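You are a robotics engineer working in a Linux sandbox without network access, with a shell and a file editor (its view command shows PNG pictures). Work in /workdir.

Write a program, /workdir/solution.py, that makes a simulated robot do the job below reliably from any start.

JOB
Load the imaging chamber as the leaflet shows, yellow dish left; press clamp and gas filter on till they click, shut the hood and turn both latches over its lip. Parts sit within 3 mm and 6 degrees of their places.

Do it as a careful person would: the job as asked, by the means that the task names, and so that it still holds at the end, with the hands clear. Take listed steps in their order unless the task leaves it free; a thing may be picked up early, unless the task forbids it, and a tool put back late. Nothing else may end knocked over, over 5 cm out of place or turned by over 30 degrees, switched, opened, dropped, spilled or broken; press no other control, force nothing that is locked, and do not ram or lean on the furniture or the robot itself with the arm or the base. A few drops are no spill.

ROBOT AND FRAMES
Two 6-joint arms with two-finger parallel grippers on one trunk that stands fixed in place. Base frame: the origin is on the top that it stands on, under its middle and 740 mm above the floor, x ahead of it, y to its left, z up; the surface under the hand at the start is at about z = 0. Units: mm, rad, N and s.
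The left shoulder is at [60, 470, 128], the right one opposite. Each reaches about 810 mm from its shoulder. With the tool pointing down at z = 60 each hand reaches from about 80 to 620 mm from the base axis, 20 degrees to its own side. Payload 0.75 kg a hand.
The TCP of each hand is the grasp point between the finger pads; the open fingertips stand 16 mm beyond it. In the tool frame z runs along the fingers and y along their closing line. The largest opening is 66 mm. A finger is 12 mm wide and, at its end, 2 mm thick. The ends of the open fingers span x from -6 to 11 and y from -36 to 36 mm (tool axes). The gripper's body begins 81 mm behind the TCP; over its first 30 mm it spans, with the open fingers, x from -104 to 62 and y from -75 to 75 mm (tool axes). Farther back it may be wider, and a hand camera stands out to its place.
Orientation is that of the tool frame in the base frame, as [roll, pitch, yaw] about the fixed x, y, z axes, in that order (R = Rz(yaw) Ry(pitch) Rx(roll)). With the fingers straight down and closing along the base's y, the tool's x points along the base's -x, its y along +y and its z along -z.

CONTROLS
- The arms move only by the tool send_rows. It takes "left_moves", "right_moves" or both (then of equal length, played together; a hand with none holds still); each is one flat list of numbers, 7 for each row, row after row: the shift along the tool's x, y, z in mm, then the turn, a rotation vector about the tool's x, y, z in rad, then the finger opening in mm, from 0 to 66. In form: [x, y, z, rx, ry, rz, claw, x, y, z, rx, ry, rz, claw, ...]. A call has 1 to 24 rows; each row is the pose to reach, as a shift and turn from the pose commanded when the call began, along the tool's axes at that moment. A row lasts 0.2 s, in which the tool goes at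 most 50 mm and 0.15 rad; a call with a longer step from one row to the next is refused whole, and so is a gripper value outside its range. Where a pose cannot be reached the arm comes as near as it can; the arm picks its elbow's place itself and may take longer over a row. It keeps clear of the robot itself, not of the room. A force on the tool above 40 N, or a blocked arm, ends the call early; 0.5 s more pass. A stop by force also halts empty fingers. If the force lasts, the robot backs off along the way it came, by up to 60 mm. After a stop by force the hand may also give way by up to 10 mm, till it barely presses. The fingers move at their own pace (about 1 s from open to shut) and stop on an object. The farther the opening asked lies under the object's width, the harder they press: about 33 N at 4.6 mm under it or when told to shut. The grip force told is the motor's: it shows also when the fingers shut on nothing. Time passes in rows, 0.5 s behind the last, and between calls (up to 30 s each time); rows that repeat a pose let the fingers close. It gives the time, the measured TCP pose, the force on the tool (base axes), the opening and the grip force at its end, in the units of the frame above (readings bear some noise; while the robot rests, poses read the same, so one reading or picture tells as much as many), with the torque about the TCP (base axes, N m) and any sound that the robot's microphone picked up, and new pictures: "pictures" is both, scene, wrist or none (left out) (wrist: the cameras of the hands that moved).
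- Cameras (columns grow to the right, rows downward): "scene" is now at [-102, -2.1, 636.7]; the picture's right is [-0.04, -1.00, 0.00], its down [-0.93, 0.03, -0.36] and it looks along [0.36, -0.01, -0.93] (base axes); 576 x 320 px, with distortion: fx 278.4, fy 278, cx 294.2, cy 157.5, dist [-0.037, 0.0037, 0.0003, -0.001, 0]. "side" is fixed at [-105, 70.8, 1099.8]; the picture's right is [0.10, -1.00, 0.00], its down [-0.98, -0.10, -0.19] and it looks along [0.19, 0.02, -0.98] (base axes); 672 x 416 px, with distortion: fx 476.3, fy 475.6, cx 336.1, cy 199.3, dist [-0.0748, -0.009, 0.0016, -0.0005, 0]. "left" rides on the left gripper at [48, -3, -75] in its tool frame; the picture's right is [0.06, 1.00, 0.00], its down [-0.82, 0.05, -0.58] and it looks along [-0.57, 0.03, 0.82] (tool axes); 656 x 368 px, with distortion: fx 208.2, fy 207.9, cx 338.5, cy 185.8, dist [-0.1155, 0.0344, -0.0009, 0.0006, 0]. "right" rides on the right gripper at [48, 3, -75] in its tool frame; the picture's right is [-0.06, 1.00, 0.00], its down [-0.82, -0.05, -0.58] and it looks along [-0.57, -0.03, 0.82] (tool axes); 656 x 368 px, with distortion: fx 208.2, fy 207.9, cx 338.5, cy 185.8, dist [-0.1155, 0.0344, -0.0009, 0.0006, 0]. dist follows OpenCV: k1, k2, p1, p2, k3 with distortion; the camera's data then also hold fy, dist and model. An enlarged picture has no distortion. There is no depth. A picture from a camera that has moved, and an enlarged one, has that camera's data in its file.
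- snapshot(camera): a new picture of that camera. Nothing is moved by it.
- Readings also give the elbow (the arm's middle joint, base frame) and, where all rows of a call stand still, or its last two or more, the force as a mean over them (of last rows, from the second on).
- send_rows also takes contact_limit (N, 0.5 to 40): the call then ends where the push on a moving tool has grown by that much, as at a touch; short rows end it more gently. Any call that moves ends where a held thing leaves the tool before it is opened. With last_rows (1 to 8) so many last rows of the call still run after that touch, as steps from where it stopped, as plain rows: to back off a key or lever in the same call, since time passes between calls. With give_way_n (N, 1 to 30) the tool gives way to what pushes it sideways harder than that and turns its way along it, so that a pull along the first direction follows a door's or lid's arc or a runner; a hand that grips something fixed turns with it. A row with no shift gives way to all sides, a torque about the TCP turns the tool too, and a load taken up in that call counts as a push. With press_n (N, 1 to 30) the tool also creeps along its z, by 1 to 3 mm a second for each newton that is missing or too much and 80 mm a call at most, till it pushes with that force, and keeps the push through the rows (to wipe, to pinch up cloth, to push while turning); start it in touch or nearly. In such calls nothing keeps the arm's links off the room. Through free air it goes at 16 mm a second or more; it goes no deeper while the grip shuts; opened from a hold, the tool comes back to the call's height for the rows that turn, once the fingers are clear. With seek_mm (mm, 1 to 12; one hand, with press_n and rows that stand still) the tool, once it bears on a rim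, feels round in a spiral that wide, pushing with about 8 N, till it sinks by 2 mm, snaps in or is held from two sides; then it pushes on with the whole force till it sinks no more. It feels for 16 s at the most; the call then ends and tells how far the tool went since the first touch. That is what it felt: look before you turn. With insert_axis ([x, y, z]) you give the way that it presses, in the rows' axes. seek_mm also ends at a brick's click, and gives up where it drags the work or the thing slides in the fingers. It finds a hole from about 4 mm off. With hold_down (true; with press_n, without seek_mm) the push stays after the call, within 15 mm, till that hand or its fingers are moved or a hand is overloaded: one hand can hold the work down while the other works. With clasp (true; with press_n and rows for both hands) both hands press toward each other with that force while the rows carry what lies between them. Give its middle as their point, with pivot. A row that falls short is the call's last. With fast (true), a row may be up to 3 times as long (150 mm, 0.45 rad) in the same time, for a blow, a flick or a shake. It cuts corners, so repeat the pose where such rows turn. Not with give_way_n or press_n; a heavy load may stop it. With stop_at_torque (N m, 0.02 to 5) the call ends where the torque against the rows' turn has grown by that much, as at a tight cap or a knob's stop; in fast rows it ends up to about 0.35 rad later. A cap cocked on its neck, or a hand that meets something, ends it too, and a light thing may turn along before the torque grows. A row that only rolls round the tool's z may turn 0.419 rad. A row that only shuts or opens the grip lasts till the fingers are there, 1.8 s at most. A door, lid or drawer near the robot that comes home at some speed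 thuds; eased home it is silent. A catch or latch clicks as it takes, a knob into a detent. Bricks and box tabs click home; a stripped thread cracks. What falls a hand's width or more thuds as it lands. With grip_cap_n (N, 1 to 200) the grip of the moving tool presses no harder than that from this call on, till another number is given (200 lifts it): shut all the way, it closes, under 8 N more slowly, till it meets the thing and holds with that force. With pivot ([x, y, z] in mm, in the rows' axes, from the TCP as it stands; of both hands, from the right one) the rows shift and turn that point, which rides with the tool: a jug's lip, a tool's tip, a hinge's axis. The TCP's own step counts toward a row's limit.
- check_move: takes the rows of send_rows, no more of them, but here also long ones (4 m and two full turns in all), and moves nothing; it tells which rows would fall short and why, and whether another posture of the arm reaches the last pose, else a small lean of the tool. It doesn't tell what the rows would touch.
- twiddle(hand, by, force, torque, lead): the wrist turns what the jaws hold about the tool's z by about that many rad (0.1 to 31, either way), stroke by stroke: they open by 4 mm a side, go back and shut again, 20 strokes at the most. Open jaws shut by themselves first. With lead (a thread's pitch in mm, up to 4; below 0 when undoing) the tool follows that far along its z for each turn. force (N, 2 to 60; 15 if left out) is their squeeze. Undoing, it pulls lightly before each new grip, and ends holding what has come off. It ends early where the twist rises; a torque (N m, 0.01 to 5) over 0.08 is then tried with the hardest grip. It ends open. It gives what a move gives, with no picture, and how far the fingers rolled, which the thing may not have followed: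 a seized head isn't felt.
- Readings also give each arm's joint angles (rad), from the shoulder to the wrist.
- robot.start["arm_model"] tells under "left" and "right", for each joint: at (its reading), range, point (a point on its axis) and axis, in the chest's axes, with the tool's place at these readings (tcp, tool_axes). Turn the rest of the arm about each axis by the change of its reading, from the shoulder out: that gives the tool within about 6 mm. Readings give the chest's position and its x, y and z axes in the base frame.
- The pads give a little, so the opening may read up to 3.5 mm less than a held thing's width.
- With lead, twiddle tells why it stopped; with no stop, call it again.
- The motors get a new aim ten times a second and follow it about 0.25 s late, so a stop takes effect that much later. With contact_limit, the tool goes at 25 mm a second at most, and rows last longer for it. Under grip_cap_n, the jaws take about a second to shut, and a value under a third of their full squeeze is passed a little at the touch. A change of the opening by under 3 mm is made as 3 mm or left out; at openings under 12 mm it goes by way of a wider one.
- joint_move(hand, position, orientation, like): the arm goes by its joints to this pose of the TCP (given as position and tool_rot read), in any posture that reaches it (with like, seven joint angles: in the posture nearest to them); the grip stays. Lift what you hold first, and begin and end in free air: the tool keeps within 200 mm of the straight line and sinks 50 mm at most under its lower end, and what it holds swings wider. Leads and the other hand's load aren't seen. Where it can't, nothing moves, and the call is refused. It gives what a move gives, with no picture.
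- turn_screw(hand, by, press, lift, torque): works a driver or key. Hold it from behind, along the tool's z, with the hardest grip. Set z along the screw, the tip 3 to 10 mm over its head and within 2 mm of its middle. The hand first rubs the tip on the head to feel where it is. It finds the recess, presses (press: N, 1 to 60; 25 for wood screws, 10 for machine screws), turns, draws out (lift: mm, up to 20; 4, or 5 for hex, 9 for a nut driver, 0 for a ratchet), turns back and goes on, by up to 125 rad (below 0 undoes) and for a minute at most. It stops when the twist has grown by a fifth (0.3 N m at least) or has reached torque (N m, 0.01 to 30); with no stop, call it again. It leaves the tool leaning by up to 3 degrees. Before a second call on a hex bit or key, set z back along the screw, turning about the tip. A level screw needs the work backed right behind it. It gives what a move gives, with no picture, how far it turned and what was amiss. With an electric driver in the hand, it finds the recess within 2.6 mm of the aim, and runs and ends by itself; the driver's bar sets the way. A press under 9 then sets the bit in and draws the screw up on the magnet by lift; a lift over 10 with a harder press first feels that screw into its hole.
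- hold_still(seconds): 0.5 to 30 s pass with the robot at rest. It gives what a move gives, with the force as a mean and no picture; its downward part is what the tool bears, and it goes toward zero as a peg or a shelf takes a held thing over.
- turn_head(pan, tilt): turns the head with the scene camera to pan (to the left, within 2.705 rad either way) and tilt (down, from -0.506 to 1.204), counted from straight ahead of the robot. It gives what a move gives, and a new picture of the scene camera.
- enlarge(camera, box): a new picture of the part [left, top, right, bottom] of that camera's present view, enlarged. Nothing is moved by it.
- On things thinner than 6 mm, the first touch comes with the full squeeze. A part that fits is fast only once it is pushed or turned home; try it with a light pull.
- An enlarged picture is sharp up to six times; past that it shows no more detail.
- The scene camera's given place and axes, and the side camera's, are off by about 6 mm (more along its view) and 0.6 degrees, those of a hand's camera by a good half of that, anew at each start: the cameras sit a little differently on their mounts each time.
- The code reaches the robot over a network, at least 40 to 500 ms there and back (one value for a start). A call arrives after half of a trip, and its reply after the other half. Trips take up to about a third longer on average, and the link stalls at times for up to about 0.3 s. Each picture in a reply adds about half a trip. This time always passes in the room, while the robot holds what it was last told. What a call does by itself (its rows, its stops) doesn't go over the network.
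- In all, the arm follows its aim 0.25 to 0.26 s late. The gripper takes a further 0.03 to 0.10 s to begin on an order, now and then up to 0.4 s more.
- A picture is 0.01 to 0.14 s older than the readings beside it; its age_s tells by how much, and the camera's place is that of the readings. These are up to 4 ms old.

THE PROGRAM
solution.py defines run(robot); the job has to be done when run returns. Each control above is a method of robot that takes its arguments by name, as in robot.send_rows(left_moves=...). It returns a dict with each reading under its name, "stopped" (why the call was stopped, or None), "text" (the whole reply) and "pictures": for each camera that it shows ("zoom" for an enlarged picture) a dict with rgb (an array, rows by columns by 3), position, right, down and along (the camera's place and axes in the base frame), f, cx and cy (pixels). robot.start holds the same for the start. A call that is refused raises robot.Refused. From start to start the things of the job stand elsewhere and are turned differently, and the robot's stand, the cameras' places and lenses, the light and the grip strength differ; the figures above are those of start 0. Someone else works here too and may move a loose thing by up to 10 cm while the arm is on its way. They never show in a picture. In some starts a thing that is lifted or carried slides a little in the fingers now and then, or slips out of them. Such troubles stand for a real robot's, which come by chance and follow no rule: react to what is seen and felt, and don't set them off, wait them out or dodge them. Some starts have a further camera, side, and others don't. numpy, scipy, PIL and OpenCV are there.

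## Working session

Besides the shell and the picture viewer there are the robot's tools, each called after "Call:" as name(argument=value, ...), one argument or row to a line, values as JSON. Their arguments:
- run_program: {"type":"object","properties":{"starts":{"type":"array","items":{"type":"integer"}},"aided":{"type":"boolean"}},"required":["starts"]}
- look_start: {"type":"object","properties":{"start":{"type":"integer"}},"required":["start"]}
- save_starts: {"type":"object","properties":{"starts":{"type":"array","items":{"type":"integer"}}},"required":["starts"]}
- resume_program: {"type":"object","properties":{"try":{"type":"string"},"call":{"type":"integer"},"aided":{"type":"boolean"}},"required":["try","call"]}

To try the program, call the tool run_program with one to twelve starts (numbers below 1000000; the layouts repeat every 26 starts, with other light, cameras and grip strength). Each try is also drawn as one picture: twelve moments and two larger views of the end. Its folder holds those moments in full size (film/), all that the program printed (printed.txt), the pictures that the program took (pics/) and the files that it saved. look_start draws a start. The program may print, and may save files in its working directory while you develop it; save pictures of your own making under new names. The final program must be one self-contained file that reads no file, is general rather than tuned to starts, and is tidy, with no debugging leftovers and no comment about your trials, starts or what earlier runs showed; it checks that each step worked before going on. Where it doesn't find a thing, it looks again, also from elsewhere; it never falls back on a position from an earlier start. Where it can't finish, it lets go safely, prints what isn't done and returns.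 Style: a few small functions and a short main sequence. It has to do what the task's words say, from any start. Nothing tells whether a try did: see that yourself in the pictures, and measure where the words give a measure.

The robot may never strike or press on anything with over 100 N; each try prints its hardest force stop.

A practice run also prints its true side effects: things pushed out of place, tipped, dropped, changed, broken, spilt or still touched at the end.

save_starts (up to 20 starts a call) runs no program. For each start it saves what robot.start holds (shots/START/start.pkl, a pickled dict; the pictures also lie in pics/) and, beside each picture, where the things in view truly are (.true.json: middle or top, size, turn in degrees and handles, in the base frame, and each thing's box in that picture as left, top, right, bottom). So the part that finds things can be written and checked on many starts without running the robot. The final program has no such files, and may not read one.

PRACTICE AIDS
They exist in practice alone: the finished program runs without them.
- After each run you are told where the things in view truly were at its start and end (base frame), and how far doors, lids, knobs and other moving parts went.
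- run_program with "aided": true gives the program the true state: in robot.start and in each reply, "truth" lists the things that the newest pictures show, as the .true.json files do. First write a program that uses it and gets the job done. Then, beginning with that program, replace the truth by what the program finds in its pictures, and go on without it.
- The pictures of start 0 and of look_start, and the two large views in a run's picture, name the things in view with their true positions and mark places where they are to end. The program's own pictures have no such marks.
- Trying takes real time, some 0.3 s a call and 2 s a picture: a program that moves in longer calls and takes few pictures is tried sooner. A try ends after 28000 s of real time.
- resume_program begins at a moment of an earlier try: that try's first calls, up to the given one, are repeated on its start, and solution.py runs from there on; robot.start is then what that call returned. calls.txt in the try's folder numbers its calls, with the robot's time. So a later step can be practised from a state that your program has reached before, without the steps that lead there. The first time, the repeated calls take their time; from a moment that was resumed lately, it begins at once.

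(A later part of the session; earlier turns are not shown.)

```bash
cd /workdir; python3 - <<'E'
import cv2,numpy as np,glob
def cell(p,t):
    im=cv2.resize(cv2.imread(p),(520,292)); cv2.putText(im,t,(4,16),0,.6,(0,255,255),2); return im
d='runs/060_start130/pics/'
ims=[cell(d+k+'.png','130 '+k) for k in ('025_zoom','066_left','069_left','081_zoom','085_zoom','126_left')]
for r in ('060_start130','061_start142','061_start143'):
    ims.append(cell(sorted(glob.glob(f'runs/{r}/pics/*_right.png'))[-1],r[4:]+' last'))
cv2.imwrite('pics/m.png',np.vstack([np.hstack(ims[i:i+3]) for i in (0,3,6)]))
E
md5sum solution.py runs/06[01]_*/solution.py runs/059_*/solution.py | cut -c1-32 | sort | uniq -c
```

```text
     27 ef59fc79e278a5326a436a1f7e8541be
```

View /workdir/pics/m.png

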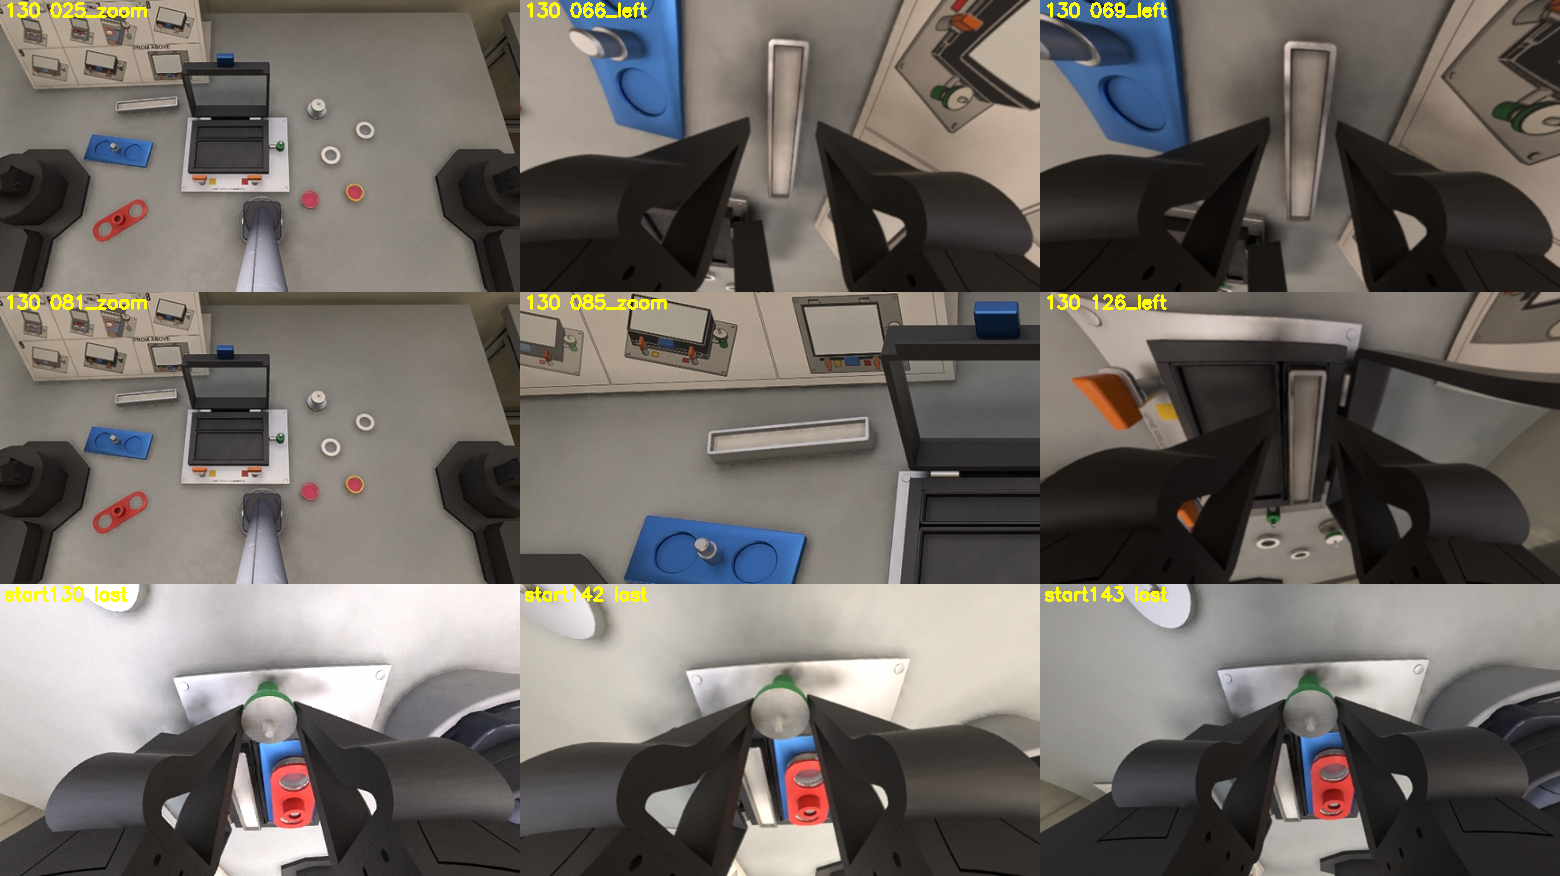

